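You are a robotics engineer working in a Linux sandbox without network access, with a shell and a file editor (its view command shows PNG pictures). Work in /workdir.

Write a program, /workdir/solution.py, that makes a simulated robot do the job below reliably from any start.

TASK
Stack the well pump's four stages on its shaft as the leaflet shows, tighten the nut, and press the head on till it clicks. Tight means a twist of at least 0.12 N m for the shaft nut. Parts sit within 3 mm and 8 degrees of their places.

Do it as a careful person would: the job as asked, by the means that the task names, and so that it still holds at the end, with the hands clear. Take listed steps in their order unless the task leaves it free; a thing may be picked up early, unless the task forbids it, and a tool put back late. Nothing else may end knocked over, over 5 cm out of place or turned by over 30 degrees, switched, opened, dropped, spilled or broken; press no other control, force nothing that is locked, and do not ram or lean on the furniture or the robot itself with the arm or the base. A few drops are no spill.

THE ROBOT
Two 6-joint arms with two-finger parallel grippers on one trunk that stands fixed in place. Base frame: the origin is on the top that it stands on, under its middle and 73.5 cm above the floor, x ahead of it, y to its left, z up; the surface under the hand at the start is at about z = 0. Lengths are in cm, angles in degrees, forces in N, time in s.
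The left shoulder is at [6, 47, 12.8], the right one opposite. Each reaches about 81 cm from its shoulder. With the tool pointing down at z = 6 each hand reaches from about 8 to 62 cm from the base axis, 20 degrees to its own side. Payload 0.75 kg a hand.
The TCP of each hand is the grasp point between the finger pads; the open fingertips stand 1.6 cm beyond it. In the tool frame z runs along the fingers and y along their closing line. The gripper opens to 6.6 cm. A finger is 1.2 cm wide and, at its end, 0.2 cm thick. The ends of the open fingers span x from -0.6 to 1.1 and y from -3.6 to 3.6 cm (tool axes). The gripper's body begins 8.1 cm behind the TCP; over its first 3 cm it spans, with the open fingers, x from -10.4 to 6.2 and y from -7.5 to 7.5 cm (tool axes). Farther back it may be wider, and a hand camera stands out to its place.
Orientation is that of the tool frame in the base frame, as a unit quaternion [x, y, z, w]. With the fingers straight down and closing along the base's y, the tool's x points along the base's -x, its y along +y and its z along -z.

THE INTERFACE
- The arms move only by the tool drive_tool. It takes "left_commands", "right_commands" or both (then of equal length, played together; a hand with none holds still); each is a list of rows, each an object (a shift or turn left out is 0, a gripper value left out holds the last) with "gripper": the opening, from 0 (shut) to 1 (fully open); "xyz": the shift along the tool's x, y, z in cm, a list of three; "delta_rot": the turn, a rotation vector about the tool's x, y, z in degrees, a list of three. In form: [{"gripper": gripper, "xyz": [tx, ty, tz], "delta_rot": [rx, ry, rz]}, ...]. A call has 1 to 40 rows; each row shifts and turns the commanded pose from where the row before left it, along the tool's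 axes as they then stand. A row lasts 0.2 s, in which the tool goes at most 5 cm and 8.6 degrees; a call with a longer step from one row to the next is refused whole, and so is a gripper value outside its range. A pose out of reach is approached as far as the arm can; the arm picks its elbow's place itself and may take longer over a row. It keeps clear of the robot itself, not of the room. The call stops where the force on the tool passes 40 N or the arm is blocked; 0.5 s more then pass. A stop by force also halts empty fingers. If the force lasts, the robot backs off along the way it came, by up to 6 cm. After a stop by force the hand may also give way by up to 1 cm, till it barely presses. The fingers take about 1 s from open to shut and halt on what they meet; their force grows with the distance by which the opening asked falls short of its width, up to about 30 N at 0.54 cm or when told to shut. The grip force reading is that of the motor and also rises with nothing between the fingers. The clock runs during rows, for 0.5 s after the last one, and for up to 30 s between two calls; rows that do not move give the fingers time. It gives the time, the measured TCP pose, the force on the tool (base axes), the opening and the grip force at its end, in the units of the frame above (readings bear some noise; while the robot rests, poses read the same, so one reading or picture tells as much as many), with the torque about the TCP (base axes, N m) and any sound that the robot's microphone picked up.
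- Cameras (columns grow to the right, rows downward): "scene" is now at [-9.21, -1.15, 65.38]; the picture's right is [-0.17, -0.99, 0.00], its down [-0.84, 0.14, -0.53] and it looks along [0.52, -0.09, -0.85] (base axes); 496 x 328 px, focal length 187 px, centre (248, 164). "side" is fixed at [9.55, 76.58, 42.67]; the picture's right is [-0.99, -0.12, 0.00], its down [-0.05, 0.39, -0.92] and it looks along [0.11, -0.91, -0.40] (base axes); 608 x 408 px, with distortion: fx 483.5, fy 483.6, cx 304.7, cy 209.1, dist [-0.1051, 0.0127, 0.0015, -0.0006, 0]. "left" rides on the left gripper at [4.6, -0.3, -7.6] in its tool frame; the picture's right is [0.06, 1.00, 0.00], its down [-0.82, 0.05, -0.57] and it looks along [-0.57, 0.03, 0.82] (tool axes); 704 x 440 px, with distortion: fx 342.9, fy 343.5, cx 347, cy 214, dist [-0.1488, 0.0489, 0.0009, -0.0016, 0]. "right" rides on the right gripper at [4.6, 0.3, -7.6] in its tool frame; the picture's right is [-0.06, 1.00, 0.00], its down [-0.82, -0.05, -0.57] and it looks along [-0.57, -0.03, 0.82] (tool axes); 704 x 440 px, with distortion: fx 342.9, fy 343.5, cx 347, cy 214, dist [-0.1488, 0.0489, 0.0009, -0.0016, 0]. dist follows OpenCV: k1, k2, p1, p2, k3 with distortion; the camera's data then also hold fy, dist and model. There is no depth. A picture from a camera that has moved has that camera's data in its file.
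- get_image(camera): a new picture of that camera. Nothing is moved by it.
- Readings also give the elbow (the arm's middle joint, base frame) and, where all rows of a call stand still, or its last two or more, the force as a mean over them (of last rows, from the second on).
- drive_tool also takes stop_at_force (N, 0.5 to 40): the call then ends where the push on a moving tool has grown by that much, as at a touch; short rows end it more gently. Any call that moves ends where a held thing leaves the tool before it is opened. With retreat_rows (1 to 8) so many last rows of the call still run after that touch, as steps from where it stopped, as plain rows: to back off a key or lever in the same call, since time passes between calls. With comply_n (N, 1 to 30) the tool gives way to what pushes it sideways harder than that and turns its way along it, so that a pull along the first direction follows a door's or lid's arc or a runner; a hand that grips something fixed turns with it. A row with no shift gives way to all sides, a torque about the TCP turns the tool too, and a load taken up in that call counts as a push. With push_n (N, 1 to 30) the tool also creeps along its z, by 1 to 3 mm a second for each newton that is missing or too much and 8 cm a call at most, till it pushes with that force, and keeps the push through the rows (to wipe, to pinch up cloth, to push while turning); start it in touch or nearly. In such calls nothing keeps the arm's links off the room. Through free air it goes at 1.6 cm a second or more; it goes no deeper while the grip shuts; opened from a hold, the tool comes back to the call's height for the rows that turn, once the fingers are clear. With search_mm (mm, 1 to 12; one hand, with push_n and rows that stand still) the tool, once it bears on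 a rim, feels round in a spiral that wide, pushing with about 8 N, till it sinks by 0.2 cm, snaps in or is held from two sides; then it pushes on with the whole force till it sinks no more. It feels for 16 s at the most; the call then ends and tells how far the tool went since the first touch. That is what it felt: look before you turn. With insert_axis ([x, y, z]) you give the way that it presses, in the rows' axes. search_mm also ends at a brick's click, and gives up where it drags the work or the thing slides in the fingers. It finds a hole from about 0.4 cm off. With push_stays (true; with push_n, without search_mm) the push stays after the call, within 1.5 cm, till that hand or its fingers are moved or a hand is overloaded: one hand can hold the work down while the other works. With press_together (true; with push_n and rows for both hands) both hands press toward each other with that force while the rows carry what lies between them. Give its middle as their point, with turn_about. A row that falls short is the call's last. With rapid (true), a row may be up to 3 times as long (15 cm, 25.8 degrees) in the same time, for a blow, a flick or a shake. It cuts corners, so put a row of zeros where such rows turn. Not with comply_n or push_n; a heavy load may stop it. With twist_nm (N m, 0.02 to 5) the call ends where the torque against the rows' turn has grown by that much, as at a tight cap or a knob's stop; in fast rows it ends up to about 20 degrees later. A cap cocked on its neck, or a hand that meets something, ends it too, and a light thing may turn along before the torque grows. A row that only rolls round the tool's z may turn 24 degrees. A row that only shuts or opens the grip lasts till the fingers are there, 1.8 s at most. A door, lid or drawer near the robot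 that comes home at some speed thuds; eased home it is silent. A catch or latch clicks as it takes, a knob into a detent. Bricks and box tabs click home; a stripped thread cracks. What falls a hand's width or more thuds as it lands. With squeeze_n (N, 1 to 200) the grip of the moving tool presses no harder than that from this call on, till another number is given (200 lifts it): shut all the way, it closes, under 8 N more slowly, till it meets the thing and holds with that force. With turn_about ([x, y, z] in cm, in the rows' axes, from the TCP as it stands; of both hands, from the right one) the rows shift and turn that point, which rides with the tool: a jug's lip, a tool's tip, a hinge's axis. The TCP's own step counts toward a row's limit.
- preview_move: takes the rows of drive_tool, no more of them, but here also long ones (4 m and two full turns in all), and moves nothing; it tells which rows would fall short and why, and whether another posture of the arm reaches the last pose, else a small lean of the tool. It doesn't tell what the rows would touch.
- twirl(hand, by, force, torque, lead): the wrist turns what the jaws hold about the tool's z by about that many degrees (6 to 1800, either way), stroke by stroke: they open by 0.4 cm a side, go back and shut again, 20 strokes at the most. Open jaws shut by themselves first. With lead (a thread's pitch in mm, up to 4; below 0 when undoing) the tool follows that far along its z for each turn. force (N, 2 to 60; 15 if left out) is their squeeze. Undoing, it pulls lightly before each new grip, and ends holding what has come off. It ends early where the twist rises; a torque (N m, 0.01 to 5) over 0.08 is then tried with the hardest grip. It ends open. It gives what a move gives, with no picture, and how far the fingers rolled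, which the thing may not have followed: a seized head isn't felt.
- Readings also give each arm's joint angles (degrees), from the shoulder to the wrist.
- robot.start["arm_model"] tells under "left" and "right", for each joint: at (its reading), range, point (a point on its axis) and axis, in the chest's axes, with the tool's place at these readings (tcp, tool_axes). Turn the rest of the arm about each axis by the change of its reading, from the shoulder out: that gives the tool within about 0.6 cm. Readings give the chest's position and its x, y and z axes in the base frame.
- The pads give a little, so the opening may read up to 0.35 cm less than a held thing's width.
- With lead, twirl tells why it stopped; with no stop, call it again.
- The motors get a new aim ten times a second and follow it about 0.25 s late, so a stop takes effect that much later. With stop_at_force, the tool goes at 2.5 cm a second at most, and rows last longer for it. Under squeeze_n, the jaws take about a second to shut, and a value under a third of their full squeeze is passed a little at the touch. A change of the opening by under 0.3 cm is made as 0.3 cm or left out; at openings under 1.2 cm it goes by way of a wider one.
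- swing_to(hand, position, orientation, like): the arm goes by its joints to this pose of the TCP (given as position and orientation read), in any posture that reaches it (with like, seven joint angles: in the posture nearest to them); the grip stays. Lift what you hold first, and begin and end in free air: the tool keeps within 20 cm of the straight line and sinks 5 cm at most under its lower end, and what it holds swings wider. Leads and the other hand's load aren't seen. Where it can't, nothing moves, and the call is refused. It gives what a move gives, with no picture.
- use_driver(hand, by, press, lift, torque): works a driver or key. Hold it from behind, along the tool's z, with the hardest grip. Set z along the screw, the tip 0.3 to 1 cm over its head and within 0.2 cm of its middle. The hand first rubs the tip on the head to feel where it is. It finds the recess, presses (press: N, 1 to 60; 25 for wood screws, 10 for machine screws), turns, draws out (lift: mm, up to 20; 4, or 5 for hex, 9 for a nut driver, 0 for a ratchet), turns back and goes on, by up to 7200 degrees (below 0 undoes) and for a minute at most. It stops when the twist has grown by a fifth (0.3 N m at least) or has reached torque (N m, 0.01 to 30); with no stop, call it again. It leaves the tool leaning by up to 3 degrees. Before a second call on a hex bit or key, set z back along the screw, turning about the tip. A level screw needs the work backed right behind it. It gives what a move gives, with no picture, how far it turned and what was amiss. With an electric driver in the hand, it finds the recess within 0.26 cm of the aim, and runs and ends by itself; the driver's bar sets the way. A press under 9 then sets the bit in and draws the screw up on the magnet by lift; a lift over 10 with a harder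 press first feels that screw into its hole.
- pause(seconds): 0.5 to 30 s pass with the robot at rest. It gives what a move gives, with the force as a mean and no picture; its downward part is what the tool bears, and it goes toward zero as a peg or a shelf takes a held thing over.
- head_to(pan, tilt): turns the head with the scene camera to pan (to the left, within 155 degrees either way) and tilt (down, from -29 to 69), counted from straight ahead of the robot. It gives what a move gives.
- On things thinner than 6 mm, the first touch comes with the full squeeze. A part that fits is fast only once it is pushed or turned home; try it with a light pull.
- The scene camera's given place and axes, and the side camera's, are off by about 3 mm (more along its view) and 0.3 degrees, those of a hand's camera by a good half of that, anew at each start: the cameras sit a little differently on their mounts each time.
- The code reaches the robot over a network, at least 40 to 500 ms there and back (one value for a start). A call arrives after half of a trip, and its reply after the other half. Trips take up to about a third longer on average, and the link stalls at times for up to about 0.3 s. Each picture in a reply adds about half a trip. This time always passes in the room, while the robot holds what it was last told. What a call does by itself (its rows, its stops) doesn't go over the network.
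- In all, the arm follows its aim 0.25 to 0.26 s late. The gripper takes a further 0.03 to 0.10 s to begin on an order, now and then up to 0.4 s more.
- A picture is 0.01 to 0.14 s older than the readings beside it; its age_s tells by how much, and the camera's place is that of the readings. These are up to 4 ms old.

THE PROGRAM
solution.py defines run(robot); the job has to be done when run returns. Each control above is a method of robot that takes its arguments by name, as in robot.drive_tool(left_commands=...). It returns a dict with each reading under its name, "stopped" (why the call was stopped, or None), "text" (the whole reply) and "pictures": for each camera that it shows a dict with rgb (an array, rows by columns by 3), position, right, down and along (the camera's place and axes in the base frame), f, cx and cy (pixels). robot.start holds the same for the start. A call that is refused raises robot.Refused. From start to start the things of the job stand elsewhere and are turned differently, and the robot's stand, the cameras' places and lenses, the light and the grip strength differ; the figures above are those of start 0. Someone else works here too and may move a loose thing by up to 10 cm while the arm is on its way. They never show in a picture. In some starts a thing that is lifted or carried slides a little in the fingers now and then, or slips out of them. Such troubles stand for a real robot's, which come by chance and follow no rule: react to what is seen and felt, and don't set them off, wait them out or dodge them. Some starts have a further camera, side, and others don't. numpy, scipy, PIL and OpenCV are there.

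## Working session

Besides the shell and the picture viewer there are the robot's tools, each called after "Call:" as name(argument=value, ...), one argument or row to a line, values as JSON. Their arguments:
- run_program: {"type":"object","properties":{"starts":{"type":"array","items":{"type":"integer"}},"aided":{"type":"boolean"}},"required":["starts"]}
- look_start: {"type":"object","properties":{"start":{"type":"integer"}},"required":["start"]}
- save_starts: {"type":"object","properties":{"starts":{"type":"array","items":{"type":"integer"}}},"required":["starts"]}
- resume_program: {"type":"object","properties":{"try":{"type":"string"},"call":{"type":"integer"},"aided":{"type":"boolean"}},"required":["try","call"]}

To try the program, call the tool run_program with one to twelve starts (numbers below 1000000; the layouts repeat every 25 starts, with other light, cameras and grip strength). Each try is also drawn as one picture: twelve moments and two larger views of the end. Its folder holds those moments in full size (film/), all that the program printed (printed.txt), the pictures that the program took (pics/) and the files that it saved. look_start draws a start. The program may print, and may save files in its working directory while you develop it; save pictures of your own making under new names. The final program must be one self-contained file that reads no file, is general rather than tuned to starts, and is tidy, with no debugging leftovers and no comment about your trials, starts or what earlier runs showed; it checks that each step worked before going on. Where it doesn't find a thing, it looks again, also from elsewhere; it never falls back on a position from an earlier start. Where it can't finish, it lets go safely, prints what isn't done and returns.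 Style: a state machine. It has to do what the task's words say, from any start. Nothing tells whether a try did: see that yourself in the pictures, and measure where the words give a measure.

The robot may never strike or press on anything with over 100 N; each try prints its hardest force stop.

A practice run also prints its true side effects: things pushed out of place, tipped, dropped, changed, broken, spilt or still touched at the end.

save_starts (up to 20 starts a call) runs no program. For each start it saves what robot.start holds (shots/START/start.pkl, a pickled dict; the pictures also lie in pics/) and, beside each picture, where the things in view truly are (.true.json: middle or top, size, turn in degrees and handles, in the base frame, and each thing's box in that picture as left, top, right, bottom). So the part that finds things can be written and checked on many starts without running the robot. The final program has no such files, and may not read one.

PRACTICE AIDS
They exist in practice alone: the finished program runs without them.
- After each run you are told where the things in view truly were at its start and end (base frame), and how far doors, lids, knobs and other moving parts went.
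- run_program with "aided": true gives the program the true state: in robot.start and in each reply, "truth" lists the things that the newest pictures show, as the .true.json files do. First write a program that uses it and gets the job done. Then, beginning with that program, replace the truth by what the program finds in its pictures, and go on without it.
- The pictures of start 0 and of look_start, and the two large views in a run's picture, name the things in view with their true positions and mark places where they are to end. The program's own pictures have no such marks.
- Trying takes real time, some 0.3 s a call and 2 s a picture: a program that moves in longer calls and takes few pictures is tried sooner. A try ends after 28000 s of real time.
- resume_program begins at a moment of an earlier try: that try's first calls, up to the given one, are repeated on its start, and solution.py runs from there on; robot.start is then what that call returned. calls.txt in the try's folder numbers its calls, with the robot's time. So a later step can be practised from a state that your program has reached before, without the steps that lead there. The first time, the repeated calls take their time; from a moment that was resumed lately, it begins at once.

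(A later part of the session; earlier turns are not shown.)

```bash
cd /workdir && cat src/40_pump* src/50_parts*
```

```text
# ---------------------------------------------------------------- the pump

TRAY, TRAY_TOP = vec(16.35, 43.85), 1.2         # half sizes
PLATE, PLATE_FOOT, PLATE_TOP = vec(5.5, 7.0), 1.37, 2.3
BOLT, BOLT_TOP = vec(4.3, 5.8), 2.74
BARREL, BASE_SHOULDER = 3.0, 5.2                # radius of the stack and where it begins
HEX_TOP, SHAFT_TOP = 16.4, 18.2
CORNERS = np.array([[1, 1], [-1, 1], [-1, -1], [1, -1]])
LEAFLET_HALF_WIDTH, LEAFLET_LENGTH, LEAFLET_LEAN = 21.3, 30.2, 30 * DEG
# Blocks in the tray's frame: x, y, half length, half width, rounding, height.
TRAY_FLOORS = ([(0, 0, *TRAY, 0, TRAY_TOP), (-3, 31.5, 1.3, 0.4, 0, 2.0)]
               + [(x, y, 0, 0, 1.2, 1.8) for x in (-10, -0.8) for y in (14, 23.2)])
TRAY_UPRIGHTS = [(0, y, 4.5, 0, 0.5, 4.8) for y in (-43.1, 43.1)] + [(8.8, y, 0, 0, 0.5, 1.9) for y in (12, 17, 22, 27)]


def beside(points, blocks):
    """Level distance of each point from each block; negative within it."""
    beyond = np.abs(points[:, None, :2] - blocks[:, :2]) - blocks[:, 2:4]
    return np.hypot(*np.maximum(beyond, 0).T).T + np.minimum(beyond.max(2), 0) - blocks[:, 4]


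def plate_outline(eye, count):
    """Contour of the pump's plate: of each side the lower edge if the eye faces it, else the upper."""
    sides = []
    for a, b in zip(CORNERS, np.roll(CORNERS, -1, 0)):
        out = (a + b) / 2
        z = PLATE_FOOT if out @ eye[:2] > np.abs(out) @ PLATE else PLATE_TOP
        a, b = np.r_[a * PLATE, z], np.r_[b * PLATE, z]
        sides.append(line(0.96 * a + 0.04 * b, 0.04 * a + 0.96 * b, count))
    return np.concatenate(sides)


class Pump:
    """The pump as far as it is built: the landmark that ties both arms to one frame.

    It is light and stands loose, at first in the middle of its tray, with the leaflet behind.
    """

    def __init__(self, pose, leaflet):
        self.pose = self.tray = pose
        self.leaflet = leaflet              # the middle of the leaflet's foot
        self.built = 0                      # number of parts that are in place

    def at(self, z):
        return self.pose.p + z * UP

    @property
    def shoulder(self):
        """Height of the barrel's rim."""
        return max([BASE_SHOULDER] + [seat + kind.wall for kind, seat in STACK[:self.built] if kind.radius == BARREL])

    def on_tray(self, point):
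        """How far a point lies within the edges of the tray; negative if off it."""
        return np.min(TRAY - np.abs(self.tray.inverse(point)[..., :2]), -1)

    def before_leaflet(self, points):
        """How far points lie in front of the leaflet or beside it."""
        x, y, z = self.leaflet.inverse(points).T
        return np.maximum(z * np.sin(LEAFLET_LEAN) - x * np.cos(LEAFLET_LEAN), np.abs(y) - LEAFLET_HALF_WIDTH) - 0.3

    @property
    def floors(self):
        """The blocks that parts may rest on."""
        return np.array(TRAY_FLOORS + [(*self.tray.inverse(self.pose.p)[:2], *PLATE, 0, PLATE_TOP)])

    @property
    def uprights(self):
        """The other blocks: pegs, handles, bolts, barrel and shaft."""
        own = [(np.r_[BOLT * corner, 0], 0.5, BOLT_TOP) for corner in CORNERS]
        own += [(np.zeros(3), BARREL, self.shoulder + 0.4), (np.zeros(3), 0.58, SHAFT_TOP)]
        return np.array(TRAY_UPRIGHTS + [self.post(self.pose(p), radius, height) for p, radius, height in own])

    def post(self, point, radius, height):
        return *self.tray.inverse(point)[:2], 0, 0, radius, height

    def floor_at(self, point, reach):
        """Height of the highest floor within reach of a point."""
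        floors = self.floors
        return floors[beside(self.tray.inverse([point]), floors)[0] < reach, 5].max(initial=0.0)

    def plate_edges(self, eye):
        edges = np.concatenate([plate_outline(eye, 20)]
                               + [arc(0.36, BOLT_TOP, 8, heading_of(-eye), 4.4, BOLT * c) for c in CORNERS])
        return unhidden(edges, eye, [(BARREL + 0.3, 0, self.shoulder + 1.8), (0.9, 0, SHAFT_TOP + 0.3)])

    def rim_edges(self, eye):
        return unhidden(arc(BARREL, self.shoulder, 32, heading_of(-eye), 3.8), eye, [(0.9, 0, SHAFT_TOP + 0.3)])

    @staticmethod
    def tip_edges(eye):
        return np.r_[arc(0.32, SHAFT_TOP, 14, heading_of(-eye), 2.4),
                     flanks(0.385, SHAFT_TOP - 1.2, SHAFT_TOP - 0.15, eye, 12)]

    def round_edges(self, eye):
        """The edges that stay as they are when the pump turns: barrel, uppermost parts and shaft."""
        parts = STACK[:self.built][-3:]
        top = max([self.shoulder + 0.5] + [seat + kind.height for kind, seat in parts])
        solids = [(kind.radius - 0.05, seat, seat + kind.wall - 0.1) for kind, seat in parts]
        rings = [arc(radius, seat + z, int(10 + 8 * radius))
                 for kind, seat in parts for radius, z in kind.rings if 0.6 < radius < BARREL - 0.1]
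        edges = np.concatenate([self.rim_edges(eye), flanks(BARREL, PLATE_TOP + 1, self.shoulder, eye, 16)] + rings)
        edges = unhidden(edges, eye, solids + [(0.6, 0, HEX_TOP), (0.45, 0, SHAFT_TOP)])
        if top < HEX_TOP - 1:
            across = 0.577 * np.cos(wrap(heading_of(eye) + np.pi / 2, 60 * DEG))
            edges = np.r_[edges, flanks(across, top + 0.3, HEX_TOP - 0.3, eye, 16)]
        return np.r_[edges, self.tip_edges(eye)] if top < SHAFT_TOP else edges

    def plate_tint(self, view):
        """The colour in which a picture shows the grey plate, scaled to a mean of one."""
        pixels = view.project(self.pose(arc(4.6, PLATE_TOP, 80)[:, 0]))
        colour = np.median(view.sample(view.rgb, pixels)[view.shows(pixels)], 0) + 1
        return colour / colour.mean()

    def find_tip(self, view, held):
        """Where the shaft's axis meets the table, by what a held part leaves in sight of the tip."""
        edges = self.pose(self.tip_edges(self.pose.inverse(view.pose.p)))
        edges = edges[~held.hides(edges[:, 0], view)]
        if len(edges) < 12:
            return self.pose.p
        fit = view.fit(lambda x: view.pose.inverse(edges + x), np.zeros(3), (0.08, 0.08, 0.04), (4, 3, 2, 2))
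        return self.pose.p + fit.x * vec(1, 1, 0) if fit.support > 0.6 else self.pose.p

    def follow(self, view, reach, cover=None):
        """Finds the pump again within `reach` of where it stood; `cover` is a cylinder that may hide some of it."""
        def outline(pose, *sets):
            eye = pose.inverse(view.pose.p)
            edges = unhidden(np.concatenate([edges(eye) for edges in sets]), eye, [cover] if cover else [])
            return edges[view.shows(view.project(pose(edges[:, 0])))] if len(edges) else edges

        def best(poses, edges, blur, bias):
            scores = view.match(np.array([(view.pose.inverse * pose)(edges) for pose in poses]), blur, 0.04)
            return poses[np.argmax(scores - bias)]
        pose = self.pose
        for radius, step, blur in ([(reach, 0.3, 3)] if reach > 2 else []) + [(min(reach, 1.5), 0.1, 2)]:
            shifts, edges = level_shifts(radius, step), outline(pose, self.round_edges, self.plate_edges)
            if len(edges) < 20:
                return False
            bias = 0.05 * np.sqrt(np.linalg.norm(shifts, axis=1))
            pose = best([pose.shifted(shift) for shift in shifts], edges, blur, bias)
        edges, turns = outline(pose, self.plate_edges), DEG * np.arange(-24, 25)
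        if len(edges) > 15 and reach > 1:
            pose = best([pose * Pose(np.zeros(3), rot_z(a)) for a in turns], edges, 2, 0.1 * np.sqrt(np.abs(turns)))
        edges = outline(pose, self.round_edges, self.plate_edges)
        if len(edges) < 20:
            return False

        def placed(x):
            return pose.nudged(vec(*x[:3], 0, 0, x[3]))
        fit = view.fit(lambda x: (view.pose.inverse * placed(x))(edges), np.zeros(4), (0.06, 0.06, 0.03, 0.5 * DEG))
        if fit.support < 0.35 + 10 / max(fit.seen, 1):
            return False
        self.pose = placed(fit.x * vec(1, 1, 0, 1))
        return True

    def sight(self, arm, view, doubt):
        """Measures the camera's pose against the pump, looking `doubt` radians round the expected one."""
        camera, x = view.pose, np.zeros(6)
        eye = self.pose.inverse(camera.p)
        edges = self.pose(np.r_[self.plate_edges(eye), self.rim_edges(eye)])
        if view.shows(view.project(edges[:, 0])).sum() < 50:
            return False
        if doubt > 0.5 * DEG:
            steps, rolls = np.arange(-doubt, doubt, 0.5 * DEG), np.linspace(-doubt, doubt, 5) * 0.7
            turns = np.stack(np.meshgrid(steps, steps, rolls), -1).reshape(-1, 3)
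            local = camera.inverse(edges[::2])
            scores = view.match(np.einsum("pkj,nji->npki", local, Rotation.from_rotvec(turns).as_matrix()), 2.5, 0.04)
            x[3:] = camera.R @ turns[np.argmax(scores)]
        spread = np.r_[[doubt * 12] * 3, [doubt] * 3]
        fit = view.fit(lambda z: camera.nudged(z).inverse(edges), x, spread,
                       (7, 5, 4, 3, 2, 2, 1.5) if doubt > 0.5 * DEG else (3, 2, 2, 1.5))
        if fit.support < 0.6 or fit.seen < 50:
            return False
        view.pose = camera.nudged(fit.x)
        anchored = np.linalg.solve(fit.information + 1e-4 * np.eye(6), fit.x / spread ** 2)
        arm.learn(view, camera.nudged(fit.x + anchored), fit.information)
        return True


def find_on_table(view, outline, guess, reach):
    """The pose of an outline that stands within `reach` of a guess, or None."""
    shifts = level_shifts(reach, 0.25)
    guess = guess.shifted(shifts[np.argmax(view.match(view.pose.inverse(guess(outline) + shifts[:, None, None]), 1, 0.1))])

    def placed(x):
        return guess.nudged(vec(x[0], x[1], 0, 0, 0, x[2]))
    fit = view.fit(lambda x: view.pose.inverse(placed(x)(outline)), np.zeros(3), (1, 1, 0.1), (2, 1.5, 1.5))
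    return placed(fit.x) if fit.support > 0.6 else None


def find_pump(view):
    """The pump's dark plate on the wooden tray and the leaflet behind it in a scene picture, or None."""
    cell = 0.25
    xs, ys = np.arange(8, 64, cell), np.arange(-75, 75, cell)
    grid = np.stack([*np.meshgrid(xs, ys), np.full((len(ys), len(xs)), TRAY_TOP)], -1)
    red, _, blue = np.moveaxis(view.sample(view.light, view.project(grid)) + 0.03, -1, 0)
    warmth = np.log(red / blue)
    warmth -= np.percentile(warmth[red > 0.25], 25)         # as against the grey of the table
    wood = cv2.morphologyEx(((warmth > 0.3) & (red > 0.25)).astype(np.uint8), cv2.MORPH_OPEN, np.ones((13, 13)))
    count, labels, stats, _ = cv2.connectedComponentsWithStats(wood)
    if count < 2:
        return None
    wood = labels == 1 + np.argmax(stats[1:, cv2.CC_STAT_AREA])
    box = cv2.boxPoints(cv2.minAreaRect(grid[wood][:, :2].astype(np.float32))).astype(float)
    tray = Pose(np.r_[box.mean(0), 0], rot_z(wrap(heading_of(box[1] - box[0]), np.pi / 2)))
    half = np.abs(tray.inverse(np.c_[box, np.zeros(4)])[0, :2])
    on_tray = np.all(np.abs(tray.inverse(grid)[..., :2]) < half - 1, -1)
    dark = (on_tray & (warmth < 0.25) & (red < 0.55 * np.median(red[wood]))).astype(np.float32)
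    share = cv2.blur(dark, tuple((2 * PLATE / cell).astype(int)))
    if share.max() < 0.4 or half.prod() < 0.4 * TRAY.prod():
        return None
    guess = Pose(grid.reshape(-1, 3)[np.argmax(share)] * vec(1, 1, 0), tray.R)
    pump = find_on_table(view, plate_outline(guess.inverse(view.pose.p), 16), guess, 3.5)
    if pump is None:
        return None
    side, top = vec(0, LEAFLET_HALF_WIDTH, 0), rot_y(LEAFLET_LEAN) @ (LEAFLET_LENGTH * UP)
    sheet = np.r_[line(-side, side, 40), line(side, side + top, 24), line(-side, top - side, 24)]
    leaflet = find_on_table(view, sheet, pump * Pose(vec(TRAY[0] + 4, 0, 0)), 10)
    return leaflet and Pump(pump, leaflet)


# ---------------------------------------------------------------- the parts

@dataclass(frozen=True)
class Kind:
    """A kind of part.  Its frame has the origin at the middle of its foot and z along its bore."""
    name: str
    radius: float
    height: float
    wall: float                 # height of its outer wall
    grip: float                 # height of the fingertips on it
    width: float                # between the fingers
    rings: tuple                # round edges seen from above: (radius, height)
    colour: tuple
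    hexagon: float = 0.0        # width across the flats of the hexagon on its top
    keyed: bool = False         # its hexagon has to line up with the shaft's

    @property
    def large(self):
        return self.radius > 2

    @property
    def rolls(self):
        return self.height > self.radius and not self.large

    @property
    def gripped_by_flats(self):
        return self.width < 2 * self.radius

    def outline(self, eye):
        """Its edges as seen from `eye`, both in its own frame."""
        if not self.large and eye[2] < self.height / 2:
            return self.outline(self.upended(eye)) * vec(1, -1, -1) + self.height * UP
        rings = self.rings
        if self is SPACER:          # from afar the two edges of its thin wall are seen farther apart
            rings = [(0.71 + side * max(0.08, 0.0035 * np.linalg.norm(eye)), self.height) for side in (1, -1)]
        edges = [arc(radius, z, int(14 + 12 * radius)) for radius, z in rings]
        if self.hexagon:
            edges.append(hexagon(self.hexagon, self.height, int(4 + self.hexagon)))
        edges = np.concatenate(edges)
        crown = max([self.hexagon / 2] + [radius for radius, z in rings if z == self.height])
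        edges = edges[~behind_cylinder(edges[:, 0], eye, crown, 0, self.height - 0.02)
                      | (np.hypot(*edges[:, 0, :2].T) < crown)]
        off_axis = np.hypot(*eye[:2])
        if self is NUT and off_axis > abs(eye[2]):
            corners = [rot_z(k * 60 * DEG) @ vec(self.radius, 0, 0) for k in range(7)]
            for a, b in zip(corners, corners[1:]):
                if unit(a + b) @ eye > self.radius:
                    edges = np.concatenate([edges, line(a, b, 4)] + [line(c, c + self.wall * UP, 5) for c in (a, b)])
        elif off_axis > self.radius + 0.3 * abs(eye[2]) and self.wall > 0.5 and self is not NUT:
            span = 2 * np.arccos(self.radius / off_axis)
            edges = np.r_[edges, arc(self.radius, 0, int(8 + 6 * self.radius), heading_of(eye), span)]
            if self is not IMPELLER:
                edges = np.r_[edges, flanks(self.radius, 0.1, self.wall - 0.1, eye, 6)]
        return edges

    @property
    def upended(self):
        return Pose(self.height * UP, rot_x(np.pi))

    def cloud(self, margin=0.0):
        return cylinder(self.radius + margin, 0, self.height)


# Colours as ranges of saturation, redness and brightness, all in logarithms of the channels.
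CREAM = (0.0, -0.1, -0.55), (0.45, 0.06, 1.0)
GREY = (-0.2, -0.04, -2.5), (0.48, 0.1, 0.3)
STEEL = (-0.2, -0.04, -2.5), (0.7, 0.1, 0.3)        # it mirrors the wood
BRONZE = (0.7, 0.0, -2.5), (2.0, 0.22, 0.3)
BRASS = (0.75, -0.6, -2.5), (2.5, -0.02, 0.3)

IMPELLER = Kind("impeller", 2.5, 1.2, 0.9, 0.15, 5.0, ((2.5, 0.9), (1.5, 0.9), (1.0, 1.2)), CREAM, 1.03, keyed=True)
SPACER = Kind("spacer", 0.8, 1.2, 1.2, 0.5, 1.6, ((0.79, 1.2), (0.63, 1.2)), STEEL)
DIFFUSER = Kind("diffuser", 3.0, 2.8, 2.4, 1.1, 6.0, ((3.0, 2.4), (2.7, 2.8), (0.86, 2.8)), GREY)
BUSH = Kind("bush", 0.9, 1.6, 1.6, 0.6, 1.8, ((0.89, 1.6), (0.63, 1.6)), BRONZE)
SPIDER = Kind("spider", 3.0, 2.6, 2.05, 0.9, 6.0,
              ((2.97, 2.05), (2.68, 2.6), (2.3, 2.6), (1.44, 2.03), (1.2, 2.03), (0.94, 2.03)), GREY)
WASHER = Kind("washer", 0.9, 0.2, 0.2, -0.25, 1.8, ((0.89, 0.2), (0.44, 0.2)), GREY)
NUT = Kind("nut", 0.87, 1.6, 1.6, 0.7, 1.5, ((0.45, 1.6),), BRASS, 1.44)
HEAD = Kind("head", 3.0, 4.1, 2.17, 3.0, 3.6, ((3.0, 2.17), (2.75, 2.53), (1.3, 4.1)), BRASS, 3.62, keyed=True)
KINDS = IMPELLER, SPACER, DIFFUSER, BUSH, SPIDER, WASHER, NUT, HEAD

# The leaflet's order, with the height at which each part's foot comes to sit.
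STACK = [(kind, seat + 2.4 * stage) for stage in range(4)
         for kind, seat in ((IMPELLER, 5.7), (SPACER, 6.9), (DIFFUSER, 5.2))]
STACK += [(BUSH, 15.25), (SPIDER, 14.75), (WASHER, 16.8), (NUT, 17.0), (HEAD, 16.75)]
# Where those come to rest first that have to be turned or pressed from there.
LANDING = {NUT: 17.7, HEAD: 17.35}


@dataclass(eq=False)
class Part:
    kind: Kind
    pose: Pose
    score: float = 0.0          # how well the last picture bore it out, 0 to 1
    examined: bool = False      # it has been seen from close by

    @property
    def middle(self):
        return self.pose(self.kind.height / 2 * UP)

    @property
    def lean(self):
        return np.arccos(min(abs(self.pose.axis[2]), 1))

    @property
    def lying(self):
        return self.lean > 60 * DEG

    def edges(self, view):
        return self.pose(self.kind.outline(self.pose.inverse(view.pose.p)))

    def hides(self, points, view):
        kind, local = self.kind, self.pose.inverse
        return behind_cylinder(local(points), local(view.pose.p), kind.radius + 0.1, -0.1, kind.height)

    def overlaps(self, other):
        return dist(self.middle[:2], other.middle[:2]) < 0.8 * (self.kind.radius + other.kind.radius)

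    def off_colour(self, view):
        """By how much its colour in a picture is wrong for its kind."""
        spots = np.concatenate([arc(share * self.kind.radius, 0, 24)[:, 0] for share in (0.3, 0.5, 0.7, 0.9)])
        red, green, blue = np.log(view.sample(view.light, view.project(self.middle + spots)) + 0.04).T
        vivid = np.argsort(red - blue)[-64:]
        colour = vec((red - blue)[vivid].mean(), (red - 1.5 * green + 0.5 * blue)[vivid].mean(), np.percentile(green, 75))
        return min(np.abs(colour - np.clip(colour, *self.kind.colour)) @ vec(0.8, 2.0, 0.5), 0.4)

    def slide(self, view, reach):
        """Shifts it to where its outline matches the picture best."""
        shifts = level_shifts(reach, 0.16)
        blur = round(np.clip((0.13 if self.kind.large else 0.1) * view.focal[0] / dist(view.pose.p, self.middle), 1, 3))
        scores = view.match(view.pose.inverse(self.edges(view)) + (shifts @ view.pose.R)[:, None, None], blur)
        self.pose, self.score = self.pose.shifted(shifts[np.argmax(scores)]), scores.max()

    def best_of(self, view, poses, blur):
        """Takes on the pose whose outline matches the picture best."""
        edges = self.kind.outline(self.pose.inverse(view.pose.p))
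        scores = view.match(np.array([(view.pose.inverse * pose)(edges) for pose in poses]), blur)
        self.pose = poses[np.argmax(scores)]

    def refine(self, view, expected, frame, spread):
        """Fits the pose; it is expected within `spread` of `expected`, along and about a frame's axes."""
        edges, local = self.kind.outline(self.pose.inverse(view.pose.p)), frame.inverse * expected

        def placed(x):
            return frame * Pose(x[:3], rot(x[3:])) * local
        start = frame.inverse * self.pose * local.inverse
        fit = view.fit(lambda x: (view.pose.inverse * placed(x))(edges), np.r_[start.p, rot_vector(start.R)], spread)
        self.pose = placed(fit.x)
        sharp = view.match(view.pose.inverse(self.pose(edges))[None], 1.0)[0]
        self.score = (fit.support * min(fit.seen / len(edges) / 0.6, 1) + sharp) / 2

    def find_spin(self, view):
        if self.kind.hexagon:
            self.best_of(view, [self.pose * Pose(np.zeros(3), rot_z(a * DEG)) for a in range(-30, 30, 4)], 1.0)

    def locate(self, view):
        """Measures a resting part whose place is nearly known."""
        if not self.lying:
            self.find_spin(view)
        lean = (4 if self.kind.large else 0.5) * DEG
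        self.refine(view, self.pose, Pose(self.middle), (0.5, 0.5, 0.1, lean, lean, 10 * DEG))
        self.score -= self.off_colour(view) + 0.06 * self.lying

    def locate_held(self, view, tool):
        """Measures a part between the fingers, where it may have slid and swung."""
        last, across = self.pose, tool.R[:, 1]
        frame = Pose(tool(PAD), np.c_[unit(np.cross(across, last.axis)), across,
                                      unit(last.axis - across * (across @ last.axis))])
        moves = [Pose(vec(x, 0, z), rot_y(a * DEG)) for x in np.linspace(-0.6, 0.6, 13)
                 for z in np.linspace(-0.6, 0.4, 6) for a in (-5, 0, 5)]
        spread = 0.2, 0.05, 0.12, 1.5 * DEG, 4 * DEG, (10 if self.kind.hexagon else 0.1) * DEG
        fits = []
        for swing in (0, 14, -14, 28, -28):
            self.pose = expected = frame * Pose(np.zeros(3), rot_y(swing * DEG)) * frame.inverse * last
            self.best_of(view, [frame * move * frame.inverse * expected for move in moves], 2.0)
            self.find_spin(view)
            self.refine(view, expected, frame, spread)
            fits.append((self.score - 0.003 * abs(swing), self.score, self.pose))
            if fits[0][0] > 0.5:
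                break
        _, self.score, self.pose = max(fits, key=lambda fit: fit[0])
```

```bash
cd /workdir && cat src/60_room* src/70_search*
```

```text
# ---------------------------------------------------------------- room to move

FAR = 5.0                       # things farther off than this are of no concern
# The gripper's body in the tool frame: rail, two cameras and neck.
HAND_BOXES = [((-3.3, -7.5, -11.3), (3.0, 7.5, -7.9)), ((3.0, -0.9, -9.5), (6.2, 0.9, -7.3)),
              ((-11.5, -2.6, -14.8), (-5.7, 2.6, -10.0)), ((-5.7, -3.0, -22.0), (2.5, 3.0, -11.3))]
# Sections of a finger: z, x from and to, y from and to, margin to keep.
FINGER_SECTIONS = np.array([[1.6, -0.14, 0.76, 0, 0.27, 0.0], [-2.0, -1.45, 1.6, 0.36, 1.75, 0.2],
                            [-5.5, -2.8, 2.8, 0.7, 2.9, 0.4], [-7.9, -2.8, 2.8, 0.9, 3.2, 0.5]])


@lru_cache(maxsize=None)
def hand_cloud(opening):
    """Points on the hand in the tool frame, each with the margin that it is to keep."""
    points = []
    for low, high in HAND_BOXES:
        grid = np.stack(np.meshgrid(*[np.linspace(a, b, int((b - a) / 1.3) + 2) for a, b in zip(low, high)]), -1)
        skin = grid[np.any(np.isclose(grid, low) | np.isclose(grid, high), -1)]
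        points += [(*p, 0.7) for p in skin]
    for z in 1.6 - 9.5 * np.linspace(0, 1, 13) ** 1.5:
        _, x0, x1, y0, y1, margin = [np.interp(-z, -FINGER_SECTIONS[:, 0], c) for c in FINGER_SECTIONS.T]
        points += [(x, side * (y + opening / 2), z, margin)
                   for x in np.linspace(x0, x1, 3) for y in (y0, y1) for side in (-1, 1)]
    return np.array(points)


class Room:
    """What the arms have to keep clear of: the fixtures, the pump, the robot and the loose parts."""

    def __init__(self, pump, arms, parts):
        posts = [(np.zeros(3), 6.5, 70)] + [(arm.shoulder, r, h) for arm in arms for r, h in ((11, 8), (8, 19))]
        for part in parts:
            cloud = part.pose(part.kind.cloud())
            posts.append((part.middle, np.hypot(*(cloud - part.middle)[:, :2].T).max(), cloud[:, 2].max()))
        self.pump, self.blocks = pump, np.r_[pump.floors, pump.uprights, [pump.post(*post) for post in posts]]

    def gaps(self, points):
        """Distance of each point from the nearest thing; negative inside it."""
        p, blocks = self.pump.tray.inverse(points), self.blocks
        blocks = blocks[np.all(np.abs(blocks[:, :2] - p[:, :2].mean(0))
                               < blocks[:, 2:4] + blocks[:, 4:5] + np.ptp(p[:, :2], axis=0) + FAR, 1)
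                        & (blocks[:, 5] > p[:, 2].min() - FAR)]
        side, above = beside(p, blocks), p[:, 2:] - blocks[:, 5]
        gaps = np.hypot(np.maximum(side, 0), np.maximum(above, 0)) + np.minimum(np.maximum(side, above), 0)
        return np.min([gaps.min(1, initial=FAR), self.pump.before_leaflet(points), p[:, 2]], 0)

    def clearances(self, arm, q, opening, load=None):
        """Room left round the fingertips with their load, and round the rest of the arm."""
        cloud, tool = hand_cloud(round(opening, 1)), arm.tool_at(q)
        gaps, tips = self.gaps(tool(cloud[:, :3])) - cloud[:, 3], cloud[:, 2] > -1
        elbow, wrist, _ = arm.chain(q)
        body = min(gaps[~tips].min(), self.gaps(np.linspace(wrist, elbow, 12)[:7]).min() - 3.0)
        if load is not None:
            return min(gaps[tips].min(), self.gaps(tool(load)).min()), body
        return gaps[tips].min(), body

    def route(self, arm, goal, opening, load=None):
        """Joint waypoints from where the arm is to `goal` that keep clear of everything."""
        def clearance(q):
            return min(self.clearances(arm, q, opening, load))

        def shortfall(path):
            """By how much a way passes things closer than is comfortable."""
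            worst = 0.0
            for a, b in zip(path, path[1:]):
                for q in np.linspace(a, b, int(travel_time(a, b) / (2.2 * DEG)) + 2)[1:]:
                    here, gap = arm.tool_at(q).p, clearance(q)
                    wanted = min([1.8] + [room - 0.15 + 0.2 * dist(here, end) for end, room in ends])
                    worst = max(worst, wanted - gap if gap > min(wanted, 0.2) - 0.2 else np.inf)
                    if worst >= best[0]:
                        return worst
            return worst

        def travel_time(a, b):
            return np.abs((a - b) * vec(1, 1, 1, 0.5, 0.5, 0.3)).max()
        start = arm.joints
        ends = [(arm.tool_at(q).p, clearance(q)) for q in (start, goal)]
        paths = [[start] + [arm.raised(q, h) for q, h in ((start, first), (goal, second)) if h > arm.tool_at(q).p[2] + 1]
                 + [goal] for first in (0, 11, 17, 24, 28) for second in (0, 11, 17, 24, 28)]
        best = np.inf, None
        for path in sorted(paths, key=lambda path: sum(map(travel_time, path, path[1:]))):
            lack = shortfall(path)
            if lack < best[0]:
                best = lack, path[1:]
            if lack < 0.1:
                break
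        if best[1] is None:
            raise Trouble(f"no clear way for the {arm.side} arm")
        return best[1]


# ---------------------------------------------------------------- grasps

LOOK_BACK = 5.0                 # how far the hand stands back from a grasp to look at the part
BITE = 0.35                     # how far slanting fingers reach past a part's axis
WASHER_SLANT = 11               # degrees by which the washer is tipped to hang it on the shaft
HOVER = SHAFT_TOP + 2.5         # height of a part's foot while it is lined up with the shaft


@dataclass
class Grasp:
    arm: Arm
    held: Pose                  # the part in the tool frame
    upended: bool               # a lying part is taken with its foot as its top
    spin: float                 # how the part is turned on the shaft
    opening: float

    def tool_on(self, part):
        return (part.pose * part.kind.upended if self.upended else part.pose) * self.held.inverse


def stood_back(tool, by=LOOK_BACK):
    return tool.shifted(-by * tool.axis)


def posture_cost(room, arm, poses, opening):
    """How awkward some tool poses are; infinite if one is out of reach or touches anything."""
    postures = [arm.solve(pose, spare=0.5) for pose in poses]
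    if any(q is None for q in postures):
        return np.inf
    cost = 0.0
    for q in postures:
        tips, body = room.clearances(arm, q, opening)
        if tips < -0.3 or body < 0:
            return np.inf
        stretch = dist(arm.chain(q)[1], arm.shoulder)
        cost = max(cost, 0.3 * q[3] ** 2 + 0.15 * q[5] ** 2 + (max(stretch - 54, 0) / 5) ** 2
                   + 8 * max(25 * DEG - q[4], 0) + 12 * max(0.3 - tips, 0) + 1.5 * max(1 - body, 0))
    return cost


def plan_grasp(room, pump, arms, part, seat, near=None, failed=()):
    """The least awkward way to take a part and set it on the shaft.

    It favours the tool pose `near` and shuns the `failed` ones.
    """
    kind = part.kind
    opening = min(kind.width + 1.1, JAW)

    def tool_in_part(spin, tilt, grip):
        axes = hand_axes(spin * DEG, tilt * DEG)
        return Pose(grip * UP - axes @ PAD + BITE * axes[:, 2] * vec(1, 1, 0), axes)

    @lru_cache(maxsize=None)
    def placing_cost(arm, heading, tilt, grip):
        tools = [Pose(pump.at(z), pump.pose.R) * tool_in_part(heading, tilt, grip) for z in (seat + 1.0, HOVER)]
        if kind is WASHER:
            tools.append(Pose(pump.at(SHAFT_TOP + 1), pump.pose.R) * tool_in_part(heading, tilt + WASHER_SLANT + 3, grip))
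        return posture_cost(room, arm, tools + [stood_back(tools[0], 4)], opening)

    if part.lying:
        level = heading_of(part.pose.R[2, :2]) / DEG
        ways = [(3 + abs(tilt - 45) / 20 + abs(roll) / 10, upended, (-level if upended else level) + side + roll,
                 sign * tilt, kind.height / 2)
                for upended in (False, True) for side in (0, 180) for roll in (0, -8, 8, -16, 16, -24, 24)
                for sign in (-1, 1) for tilt in (37, 45, 52, 59, 66)]
    else:
        grip = kind.grip if pump.floor_at(part.middle, 0.6) > TRAY_TOP else max(kind.grip, -0.03)
        ways = [(((tilt - 16) / 22) ** 2 + 7 * higher, False, spin, tilt, grip + higher)
                for spin in range(0, 360, 60 if kind.gripped_by_flats else 15)
                for tilt in (-40, -20, 0, 10, 16, 22, 28, 32, 36, 40, 44, 48, 52)
                for higher in ((0, 0.3) if kind.rolls else (0,))]
    options = []
    for cost, upended, spin, tilt, grip in ways:
        grasp = Grasp(None, tool_in_part(spin, tilt, grip).inverse, upended, 0.0, opening)
        tool = grasp.tool_on(part)
        cost += 1.5 * turn_between(tool, near) if near else 0
        cost += sum(4 * max(1 - turn_between(tool, other) / (40 * DEG), 0) for other in failed)
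        options += [(cost, arm, grasp, tool, spin, tilt, grip) for arm in arms if arm.solve(tool) is not None]
    best = np.inf, None
    for cost, arm, grasp, tool, spin, tilt, grip in sorted(options, key=lambda option: option[0]):
        if cost >= best[0]:
            break
        headings = range(spin % 60, 360, 60) if kind.keyed else range(0, 360, 15)
        placing, heading = min((placing_cost(arm, heading, tilt, grip), heading) for heading in headings)
        if cost + placing < best[0]:
            cost += placing + posture_cost(room, arm, [tool, stood_back(tool), tool.shifted(3 * UP)], opening)
            sight = np.linspace(stood_back(tool)(arm.camera_mount().p), part.middle + kind.height / 2 * UP, 20)
            cost += 4 * max(1 - room.gaps(sight[:-4]).min(), 0)
            wide, shut = [room.clearances(arm, arm.solve(tool), width)[0] for width in (opening, kind.width)]
            cost += 30 * max(min(wide, 0.2) - shut, 0)      # the fingers would close on what the part lies on
            if cost < best[0]:
                best = cost, replace(grasp, arm=arm, spin=(heading - spin) * DEG)
    return best


# ---------------------------------------------------------------- finding parts

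CELL, SEARCH_LEVEL = 0.1, 3.0   # grid and height of the top view in which parts are sought
WORTH_A_LOOK = 0.33             # least score of something that may be a part
CONVINCING = 0.36               # least score of a part that is seen from close by


def ring_kernel(inner, outer):
    """Weights that sum up, round a ring, how well the edges run along it."""
    x, y = np.meshgrid(*2 * [CELL * np.arange(-int(outer / CELL), int(outer / CELL) + 1)], indexing="ij")
    ring = (inner <= np.hypot(x, y)) & (np.hypot(x, y) <= outer)
    return ring * np.exp(2j * np.arctan2(y, x)) / ring.sum()


def round_things(view, middle, reach, large):
    """Pixels at which something round of the given size lies within `reach` of a point."""
    x, y = np.meshgrid(*2 * [np.arange(-reach - 3, reach + 3, CELL)], indexing="ij")
    local = view.pose.inverse(np.stack([x + middle[0], y + middle[1], np.full_like(x, SEARCH_LEVEL)], -1))
    pixels = view.pixels(local.astype(np.float32))
    shown = view.shows(pixels) & (np.linalg.norm(local, axis=-1) < np.minimum(2 * local[..., 2], 45))
    top = cv2.GaussianBlur(np.log(view.sample(view.light, pixels) + 0.04), (0, 0), 1.0)
    slope = cv2.Scharr(top, -1, 0, 1) + 1j * cv2.Scharr(top, -1, 1, 0)
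    grain, contrast = shown * (slope ** 2).sum(2), shown * (np.abs(slope) ** 2).sum(2)
    edges, *one_way = [cv2.GaussianBlur(np.float32(share / (contrast + 4)), (0, 0), 0.6 / CELL)
                       for share in (contrast, grain.real, grain.imag)]
    crossing = edges - np.hypot(*one_way)       # nil along a straight edge
    rim, apart, least = ((2.35, 3.05), 41, 0.08) if large else ((0.5, 1.0), 17, 0.26)
    roundness = sum(cv2.filter2D(np.float32(half(grain / (contrast + 1))), -1, half(ring_kernel(*rim)))
                    for half in (np.real, np.imag))
    peaks = (roundness > 0.24) & (roundness == cv2.dilate(roundness, np.ones((apart, apart))))
    return pixels[peaks & shown & (crossing > least) & (np.hypot(x, y) < reach)]


def spots_above_floor(view, pump, pixel, height):
    """The points that a pixel may show, given their height above the table or whatever else is under them."""
    spots = {floor: view.ground(pixel, floor + height)[0] for floor in {0.0, *pump.floors[:, 5]}}
    return [spot for floor, spot in spots.items()
            if floor in {pump.floor_at(spot + shift, 0.1) for shift in level_shifts(1.0, 0.5)}]


def may_rest(pump, part):
    """Whether a part stands clear of the leaflet, and leans or else rests on what is under it."""
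    kind, middle = part.kind, part.middle
    bottom = middle[2] - (kind.width if part.lying else kind.height) / 2
    level = pump.floor_at(middle, 0.4) - 0.35 < bottom < pump.floor_at(middle, 0.6) + 0.35
    return pump.before_leaflet(middle) > 0.4 and (level or (kind.large and part.lean > 5 * DEG))


def resting_poses(kind, view, pump, pixel):
    """The ways in which a part that shows at a pixel may rest there."""
    poses = [Pose(spot - kind.wall * UP) for spot in spots_above_floor(view, pump, pixel, kind.wall)]
    spot = view.ground(pixel, TRAY_TOP / 2 + kind.wall)[0]
    inside = pump.on_tray(spot)
    if kind.large and -4.2 < inside < 0.8:
        inward = unit(vec(*[pump.on_tray(spot + 0.1 * e) - inside for e in np.eye(3)]))
        lean = np.arctan2(TRAY_TOP, kind.radius + np.clip(-inside - 0.6, 0, kind.radius))
        R = rot(lean * np.cross(inward, UP))
        top = view.ground(pixel, kind.radius * np.sin(lean) + kind.wall * np.cos(lean))[0]
        poses.append(Pose(top - kind.wall * R[:, 2], R))
    for middle in spots_above_floor(view, pump, pixel, kind.width / 2) if kind.rolls else []:
        for R in (rot_z(a * DEG) @ rot_y(np.pi / 2) @ rot_z(np.pi / 2) for a in range(0, 180, 15)):
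            poses.append(Pose(middle - kind.height / 2 * R[:, 2], R))
    return poses


def plausibility(part):
    """Its score, less an allowance for the washer, whose plain outline fits the top of any small part."""
    return part.score - 0.17 * (part.kind is WASHER)


def doubtful(pump, part):
    """Whether a part needs a closer look.  By the tray's edge a small one may stand on either level."""
    by_edge = not part.kind.large and abs(pump.on_tray(part.middle)) < 2.5
    return not part.examined and (part.lying or by_edge or plausibility(part) < 0.52)


def identify(view, pump, pixel, kinds):
    """The part that best explains what a picture shows at a pixel, or None."""
    guesses = []
    for kind in kinds:
        options = [Part(kind, pose) for pose in resting_poses(kind, view, pump, pixel)]
        for part in options:
            part.slide(view, 1.0 if kind.large else 1.3)
        options = sorted((part for part in options if may_rest(pump, part)), key=lambda part: -part.score)
        for lying in (False, True):
            guesses += [part for part in options if part.lying == lying][:2]
    for part in guesses:
        part.score -= part.off_colour(view)
    guesses = sorted(guesses, key=plausibility)[-6:]
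    for part in guesses:
        part.locate(view)
    return max((part for part in guesses if may_rest(pump, part)), key=plausibility, default=None)


def distinct(parts):
    """Of parts that overlap, keeps the examined before the rest, the large before the small, then the most plausible."""
    kept = []
    for part in sorted(parts, key=lambda part: (part.examined, part.kind.large, plausibility(part)), reverse=True):
        if not any(part.overlaps(other) for other in kept):
            kept.append(part)
    return kept


def mask_fixtures(view, pump):
    """Leaves out the fixed things that could pass for parts."""
    for x, y, length, _, rounding, height in pump.uprights:
        view.mask(pump.tray(np.concatenate([cylinder(rounding + 0.25, TRAY_TOP, height + 0.1, (x + end, y))
                                            for end in (-length, length)])))
    for frame, size, z in ((pump.tray, TRAY, TRAY_TOP), (pump.pose, PLATE, PLATE_TOP)):
        for corner in CORNERS:
            view.mask(frame(cylinder(0.8, z - 1, z, corner * size)))
    for side in (-1, 1):
        view.mask(pump.leaflet(cylinder(0.9, 0, 1, (0.6, side * (LEAFLET_HALF_WIDTH - 0.5)))))


def find_parts(view, pump, room, middle, reach, suspect=None):
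    """What may be loose parts within `reach` of a point; `room` holds only what is fixed."""
    mask_fixtures(view, pump)
    parts = []
    for large in (True, False):
        for part in parts:
            view.mask(part.pose(part.kind.cloud(0.3)))
        pixels = list(round_things(view, middle, reach, large))
        if suspect and suspect.kind.large == large:
            suspect.slide(view, 1.0)
            suspect.locate(view)
            parts.append(suspect)
            pixels.append(view.project(suspect.middle + 0.3 * suspect.kind.height * UP))
        for pixel in pixels:
            spot = view.ground(pixel, SEARCH_LEVEL)[0]
            if pump.on_tray(spot) > -12 and room.gaps(np.linspace(spot, view.pose.p, 40)).min() > -0.3:
                parts.append(identify(view, pump, pixel, [kind for kind in KINDS if kind.large == large]))
        parts = [part for part in parts if part and part.score > WORTH_A_LOOK and may_rest(pump, part)
                 and room.gaps(part.middle[None])[0] > -0.1]
    return distinct(parts)


def find_on_shaft(view, pump, kind, seat):
    """A part that sits on the shaft at its seat or has stuck above it, or None."""
    if seat + kind.height < HEX_TOP:
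        view.mask(pump.pose(cylinder(0.62, seat + kind.height + 0.3, HEX_TOP)))
    for low, high, least in ((seat - 0.3, seat + 1.0, 0.35), (seat + 1.0, SHAFT_TOP + 0.3, 0.5)):
        part = Part(kind, Pose(pump.at(low), pump.pose.R))
        part.best_of(view, [Pose(pump.at(z), pump.pose.R @ rot_z(spin * DEG)) for z in np.arange(low, high, 0.1)
                            for spin in range(0, 60 if kind.hexagon else 1, 6)], 1.5)
        part.refine(view, part.pose, Pose(part.pose.p), (0.08, 0.08, 0.2, 2 * DEG, 2 * DEG, 5 * DEG))
        part.score -= part.off_colour(view) * (3 if kind is WASHER else 1)    # the bush has the washer's outline
        if part.score > least:
            return part
    return None
```

```bash
cd /workdir && sed -n 1,300p src/80_job*
```

```text
# ---------------------------------------------------------------- the job

# Looks at the pump that calibrate an arm: turn from the arm's bearing, tilt of the tool, its height,
# and how far the line of sight lies below and beside the fingers (degrees and cm).
CALIBRATION_LOOKS = [(0, 15, 25, 18, 0), (45, 10, 24, 12, 8), (-45, 10, 24, 12, -8),
                     (-30, 35, 23, 15, 10), (30, 35, 23, 15, -10), (0, 0, 23, 22, 0)]
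PATIENCE = 9                        # setbacks with one part before the job is given up
NUT_FREE, NUT_LIGHT = 2.5, 1.22     # openings that clear the nut and that hold it lightly
NUT_TWIST = 0.25                    # N m to which the nut is tightened
STROKE = 240 * DEG
# Where a part is tried on the shaft, in turn: shift from the axis and, for a keyed part, twist.
TRIALS = [(np.zeros(3), 0.0)] + [(rot_z(k * 144 * DEG) @ vec(0.14, 0, 0), twist * DEG)
                                 for k, twist in enumerate((4, -4, 8, -8, 0))]
# Pushes on the head, in N: away from the arm's shoulder, across and down.
PUSHES = [(0, 0, 8), (0, 0, 14), (0, 0, 19), (0, 0, 23), (0, 0, 27), (4, 0, 27), (-4, 0, 27), (0, 3, 27), (0, -3, 27)]


class Job:
    """The state machine: each state is a method that returns the next one."""

    def __init__(self, robot):
        self.robot = robot
        self.arms = [Arm(robot, "right"), Arm(robot, "left")]
        self.pump = None
        self.loose = []             # parts known to lie about
        self.dismissed = []         # places where something passed for a part
        self.sought = KINDS         # what a survey has to find
        self.search_from = None
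        self.done = 0               # number of parts that are in place
        self.setbacks = 0           # with the present part
        self.part = self.grasp = None
        self.failed_grasps = []     # tool poses at which the present part was not got hold of
        self.gripping = False
        self.taken_at = None        # the tool's pose where the part was picked up
        self.axis = None            # where the working arm sees the shaft
        self.snug = False           # the nut has run down to its seat
        self.eased = False          # the nut has been pulled tight once and eased off again
        self.fastened = False       # the present part has been tightened or has clicked

    # -- helpers

    @property
    def kind(self):
        return STACK[self.done][0]

    @property
    def seat(self):
        return STACK[self.done][1]

    @property
    def arm(self):
        return self.grasp.arm

    @property
    def held(self):
        return self.arm.tool * self.grasp.held

    @property
    def holding(self):
        return self.gripping and self.kind.width - 0.55 < self.arm.opening < self.kind.width + 0.35

    def at_shaft(self, point):
        return dist(point[:2], self.pump.pose.p[:2]) < 1.5

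    def needed(self, kind):
        return sum(other is kind for other, _ in STACK[self.done:])

    def known(self, kind):
        return [part for part in self.loose if part.kind is kind and not doubtful(self.pump, part)]

    def forget(self, part):
        self.loose = [other for other in self.loose if other is not part]

    def room(self, without=None):
        return Room(self.pump, self.arms, [part for part in self.loose if part is not without])

    def plan(self, part, arms, near=None):
        return plan_grasp(self.room(part), self.pump, arms, part, self.seat, near, self.failed_grasps)

    def note_parts(self, view, middle, reach):
        """Adds what a picture shows near a point to the known parts."""
        found = find_parts(view, self.pump, Room(self.pump, self.arms, []), middle, reach)
        self.loose = distinct(self.loose + [part for part in found if not self.is_dismissed(part)])

    def is_dismissed(self, part):
        return plausibility(part) < 0.6 and any(dist(part.middle, spot) < 2 for spot in self.dismissed)

    def examine(self, view, part):
        """Replaces a part by what a close picture shows at its place, and returns that."""
        middle = part.middle
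        self.forget(part)
        found = find_parts(view, self.pump, Room(self.pump, self.arms, []), middle, 8, part)
        for other in found:
            other.examined = dist(other.middle, middle) < 1.5 + other.kind.radius and other.score > CONVINCING
        self.loose = distinct(self.loose + [other for other in found if other.examined or not self.is_dismissed(other)])
        there = [other for other in self.loose if not doubtful(self.pump, other) and dist(other.middle, middle) < 2.5]
        if not there:
            self.dismissed.append(middle)
            self.loose = [other for other in self.loose if other.examined or not self.is_dismissed(other)]
        return there

    def go(self, arm, goal, jaws=None):
        """Takes an arm to a tool pose by a clear way."""
        load = self.grasp.held(self.kind.cloud()) if self.gripping and arm is self.arm else None
        path = self.room().route(arm, arm.through([goal])[0], max(arm.opening, jaws or 0), load)
        arm.follow(path, 1.0 if load is None else 0.7, jaws, still=2)
        arm.trim()

    def arm_for(self, point):
        return self.arms[int(point[1] > self.pump.tray.p[1] / 2)]

    @staticmethod
    def parking(arm):
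        out = np.sign(arm.shoulder[1]) * 10 * DEG
        return Pose(arm.shoulder * vec(1, 1, 0) + rot_z(out) @ vec(24, 0, 25), hand_axes(out, 0))

    def make_way_for(self, arm):
        for other in self.arms:
            if other is not arm and dist(other.tool.p, self.parking(other).p) > 5:
                self.go(other, self.parking(other))

    def look_at(self, arm, target, turn, tilt, height, below, beside=0):
        """A picture of a point from the nearest viewpoint to the given one that the arm can take."""
        for lean in [*range(tilt, 56, 5), *range(tilt - 5, -36, -5)]:
            axes = hand_axes(arm.bearing(target) + turn * DEG, lean * DEG)
            ray = axes @ vec(-np.sin(below * DEG), np.tan(beside * DEG), np.cos(below * DEG))
            mount = axes @ arm.camera_mount().p
            goal = Pose(target + ray * (height + mount[2] - target[2]) / ray[2] - mount, axes)
            if posture_cost(self.room(), arm, [goal], JAW) < np.inf:
                self.make_way_for(arm)
                self.go(arm, goal, JAW)
                return arm.look()
        return None

    def tool_for(self, foot, spin=0.0):
        """The tool pose that holds the part upright on the shaft's axis with its foot at a height."""
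        return Pose(self.axis + foot * UP, self.pump.pose.R @ rot_z(self.grasp.spin + spin)) * self.grasp.held.inverse

    def force_on_shaft(self, outward, across, down):
        """What to ask for to get a force: a hand that bears down gives way inward, the more so if it slants."""
        axes = rot_z(self.arm.bearing(self.axis))
        slant = self.arm.tool.axis @ axes[:, 0]
        return axes @ vec(outward + down * np.interp(slant, (0.27, 0.5), (0.15, 0.36)), across, -down)

    def find_pump_again(self):
        """Takes a good look at the pump, which may have been shifted or turned."""
        free = [arm for arm in self.arms if not (self.gripping and arm is self.arm)]
        arm = min(free, key=lambda arm: dist(arm.tool.p, self.pump.pose.p))
        for look in CALIBRATION_LOOKS:
            view = self.look_at(arm, self.pump.at(4), *look)
            if view and self.pump.follow(view, 11):
                return
        raise Trouble("the pump was not found again")

    def lift_off_shaft(self):
        self.arm.glide(self.arm.tool.shifted(max(HOVER - self.held.p[2], 0) * UP), pace=0.25)

    def let_go(self):
        arm = self.arm
        arm.follow([arm.joints], still=0)
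        arm.set_jaws(self.grasp.opening, still=1)
        self.gripping = False
        if arm.solve(stood_back(arm.tool)) is None:
            arm.follow([arm.raised(arm.joints, arm.tool.p[2] + LOOK_BACK)], 0.5, still=2)
        else:
            arm.glide(stood_back(arm.tool), pace=0.5, still=2)
        arm.trim()

    def setback(self, why, then):
        print(f"Step {self.done + 1}, {self.kind.name}: {why}")
        self.setbacks += 1
        return then if self.setbacks <= PATIENCE else self.give_up

    def advance(self, state):
        """Runs one state and returns the next."""
        try:
            return state()
        except (Trouble, self.robot.Refused) as trouble:
            if state in (self.finish, self.give_up):
                print(f"The arms could not be parked: {trouble}")
                return None
            return self.setback(trouble, self.recover)

    # -- states: finding the way about

    def clear_view(self):
        for arm in self.arms:
            arm.rest()
            arm.follow([arm.raised(arm.joints, 25)] + arm.through([self.parking(arm)]))
        return self.seek_pump

    def seek_pump(self):
        for pan, tilt in ((0, 55), (-12, 50), (12, 60)):
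            self.robot.head_to(pan=pan + 3 * (self.setbacks % 3), tilt=tilt - self.setbacks)
            self.pump = find_pump(View(self.robot.get_image(camera="scene")["pictures"]["scene"]))
            if self.pump:
                return self.calibrate
        raise Trouble("the pump was not found")

    def calibrate(self):
        for arm in self.arms:
            arm.sightings, tints = [], []
            for look in 2 * CALIBRATION_LOOKS:
                if len(arm.sightings) == len(CALIBRATION_LOOKS):
                    break
                view = self.look_at(arm, self.pump.at(4), *look)
                if view and not arm.finger_fit:
                    arm.find_fingers(view)
                if view and arm.finger_fit and self.pump.sight(arm, view, 7 * DEG / (1 + 0.8 * len(tints))):
                    tints.append(self.pump.plate_tint(view))
            if len(arm.sightings) < 4:
                raise Trouble(f"the {arm.side} arm could not be calibrated")
            arm.tint = np.median(tints, 0)
        self.search_from = self.pump.pose(vec(8, 14, 0))
        return self.survey

    def survey(self):
        """Looks over the table, outward from one place, till enough of the parts sought are known."""
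        self.grasp, pump = None, self.pump
        spots = pump.tray(np.mgrid[-26:23:4, -54:55:4, 2.5:3].reshape(3, -1).T)
        spots = spots[Room(pump, self.arms, []).gaps(spots) > 0.5]
        far_side = [self.arm_for(spot) is not self.arm_for(self.search_from) for spot in spots]
        order = np.linalg.norm(spots - self.search_from, axis=1) + 60 * np.array(far_side) + 150 * (pump.on_tray(spots) < -3)
        spots, turn = spots[np.argsort(order)], (0, 30, -30)[self.setbacks % 3]
        while len(spots) and any(len(self.known(kind)) < self.needed(kind) for kind in self.sought):
            first, unseen = spots[0], np.arange(len(spots)) > 0
            view = self.look_at(self.arm_for(first), first, turn, -10, 23, 20)
            if view:
                rings = view.project(spots[:, None] + arc(3.2, 0, 10)[:, 0])
                unseen &= ((view.shows(rings).mean(1) < 0.85) | (np.linalg.norm(spots - view.pose.p, axis=1) > 38)
                           | (np.linalg.norm(spots - first, axis=1) > 21))
                self.note_parts(view, first, 24)
            spots = spots[unseen]
            for part in [part for part in self.loose if doubtful(pump, part) and part.kind in self.sought]:
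                view = part in self.loose and self.look_at(self.arm_for(part.middle), part.middle, turn, 0, 12, 15)
                if view:
                    self.examine(view, part)
        if not self.known(self.kind):
            self.loose, self.dismissed, self.sought = [], [], KINDS      # it may have been taken for something else
            return self.setback("it was not found", self.survey)
        return self.choose

    # -- states: fetching a part

    def choose(self):
        self.sought = [self.kind]
        if not self.known(self.kind):
            return self.survey
        plans = []
        for part in self.known(self.kind):
            cost, grasp = self.plan(part, self.arms)
            plans.append((cost + 10 * max(0.55 - part.score, 0), grasp, part))
        _, self.grasp, self.part = min(plans, key=lambda plan: plan[0])
        self.search_from = self.part.middle
        if self.grasp is None:
            self.loose = [part for part in self.loose if part.kind is not self.kind
                          and dist(part.middle, self.search_from) > 8]
            return self.setback("it cannot be reached", self.survey)
        self.make_way_for(self.arm)
        return self.inspect

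    def inspect(self):
        """Looks at the part from just behind the grasp, till the grasp needs no more change."""
        for _ in range(3):
            tool = self.grasp.tool_on(self.part)
            self.go(self.arm, stood_back(tool), JAW)
            there = [part for part in self.examine(self.arm.look(), self.part) if part.kind is self.kind]
            if not there:
                self.failed_grasps.append(tool)
                return self.setback("it is not where it was", self.survey)
            self.part = there[0]
            _, grasp = self.plan(self.part, [self.arm], self.arm.tool)
            if grasp is None:
                return self.setback("this arm cannot take it", self.choose)
            self.grasp = grasp
            change = stood_back(grasp.tool_on(self.part)).offset_from(self.arm.tool)
            if np.linalg.norm(change[:3]) < 2 and np.linalg.norm(change[3:]) < 16 * DEG:
                break
        return self.pick

    def pick(self):
        arm, kind, grasp = self.arm, self.kind, self.grasp
        tool = grasp.tool_on(self.part)
        self.forget(self.part)
        self.failed_grasps.append(tool)
        near = stood_back(tool, min(kind.height - kind.grip + 0.8, 2.2))
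        arm.glide(near, jaws=grasp.opening, still=2)
        arm.trim()
        arm.settle(near, PAD, 0.12, 0.25, tries=3)
        arm.glide(tool, pace=0.2)
        if arm.tool(PAD)[2] - tool(PAD)[2] > 0.55:
            raise Trouble("the fingers met something beside it")
        arm.trim()
        arm.settle(tool, PAD, 0.18, 0.18, tries=2)
        arm.set_jaws(0, still=1)
        self.gripping = True
        if not self.holding:
            if self.part.score < 0.45:
                self.dismissed.append(self.part.middle)
            raise Trouble("the fingers missed it")
```

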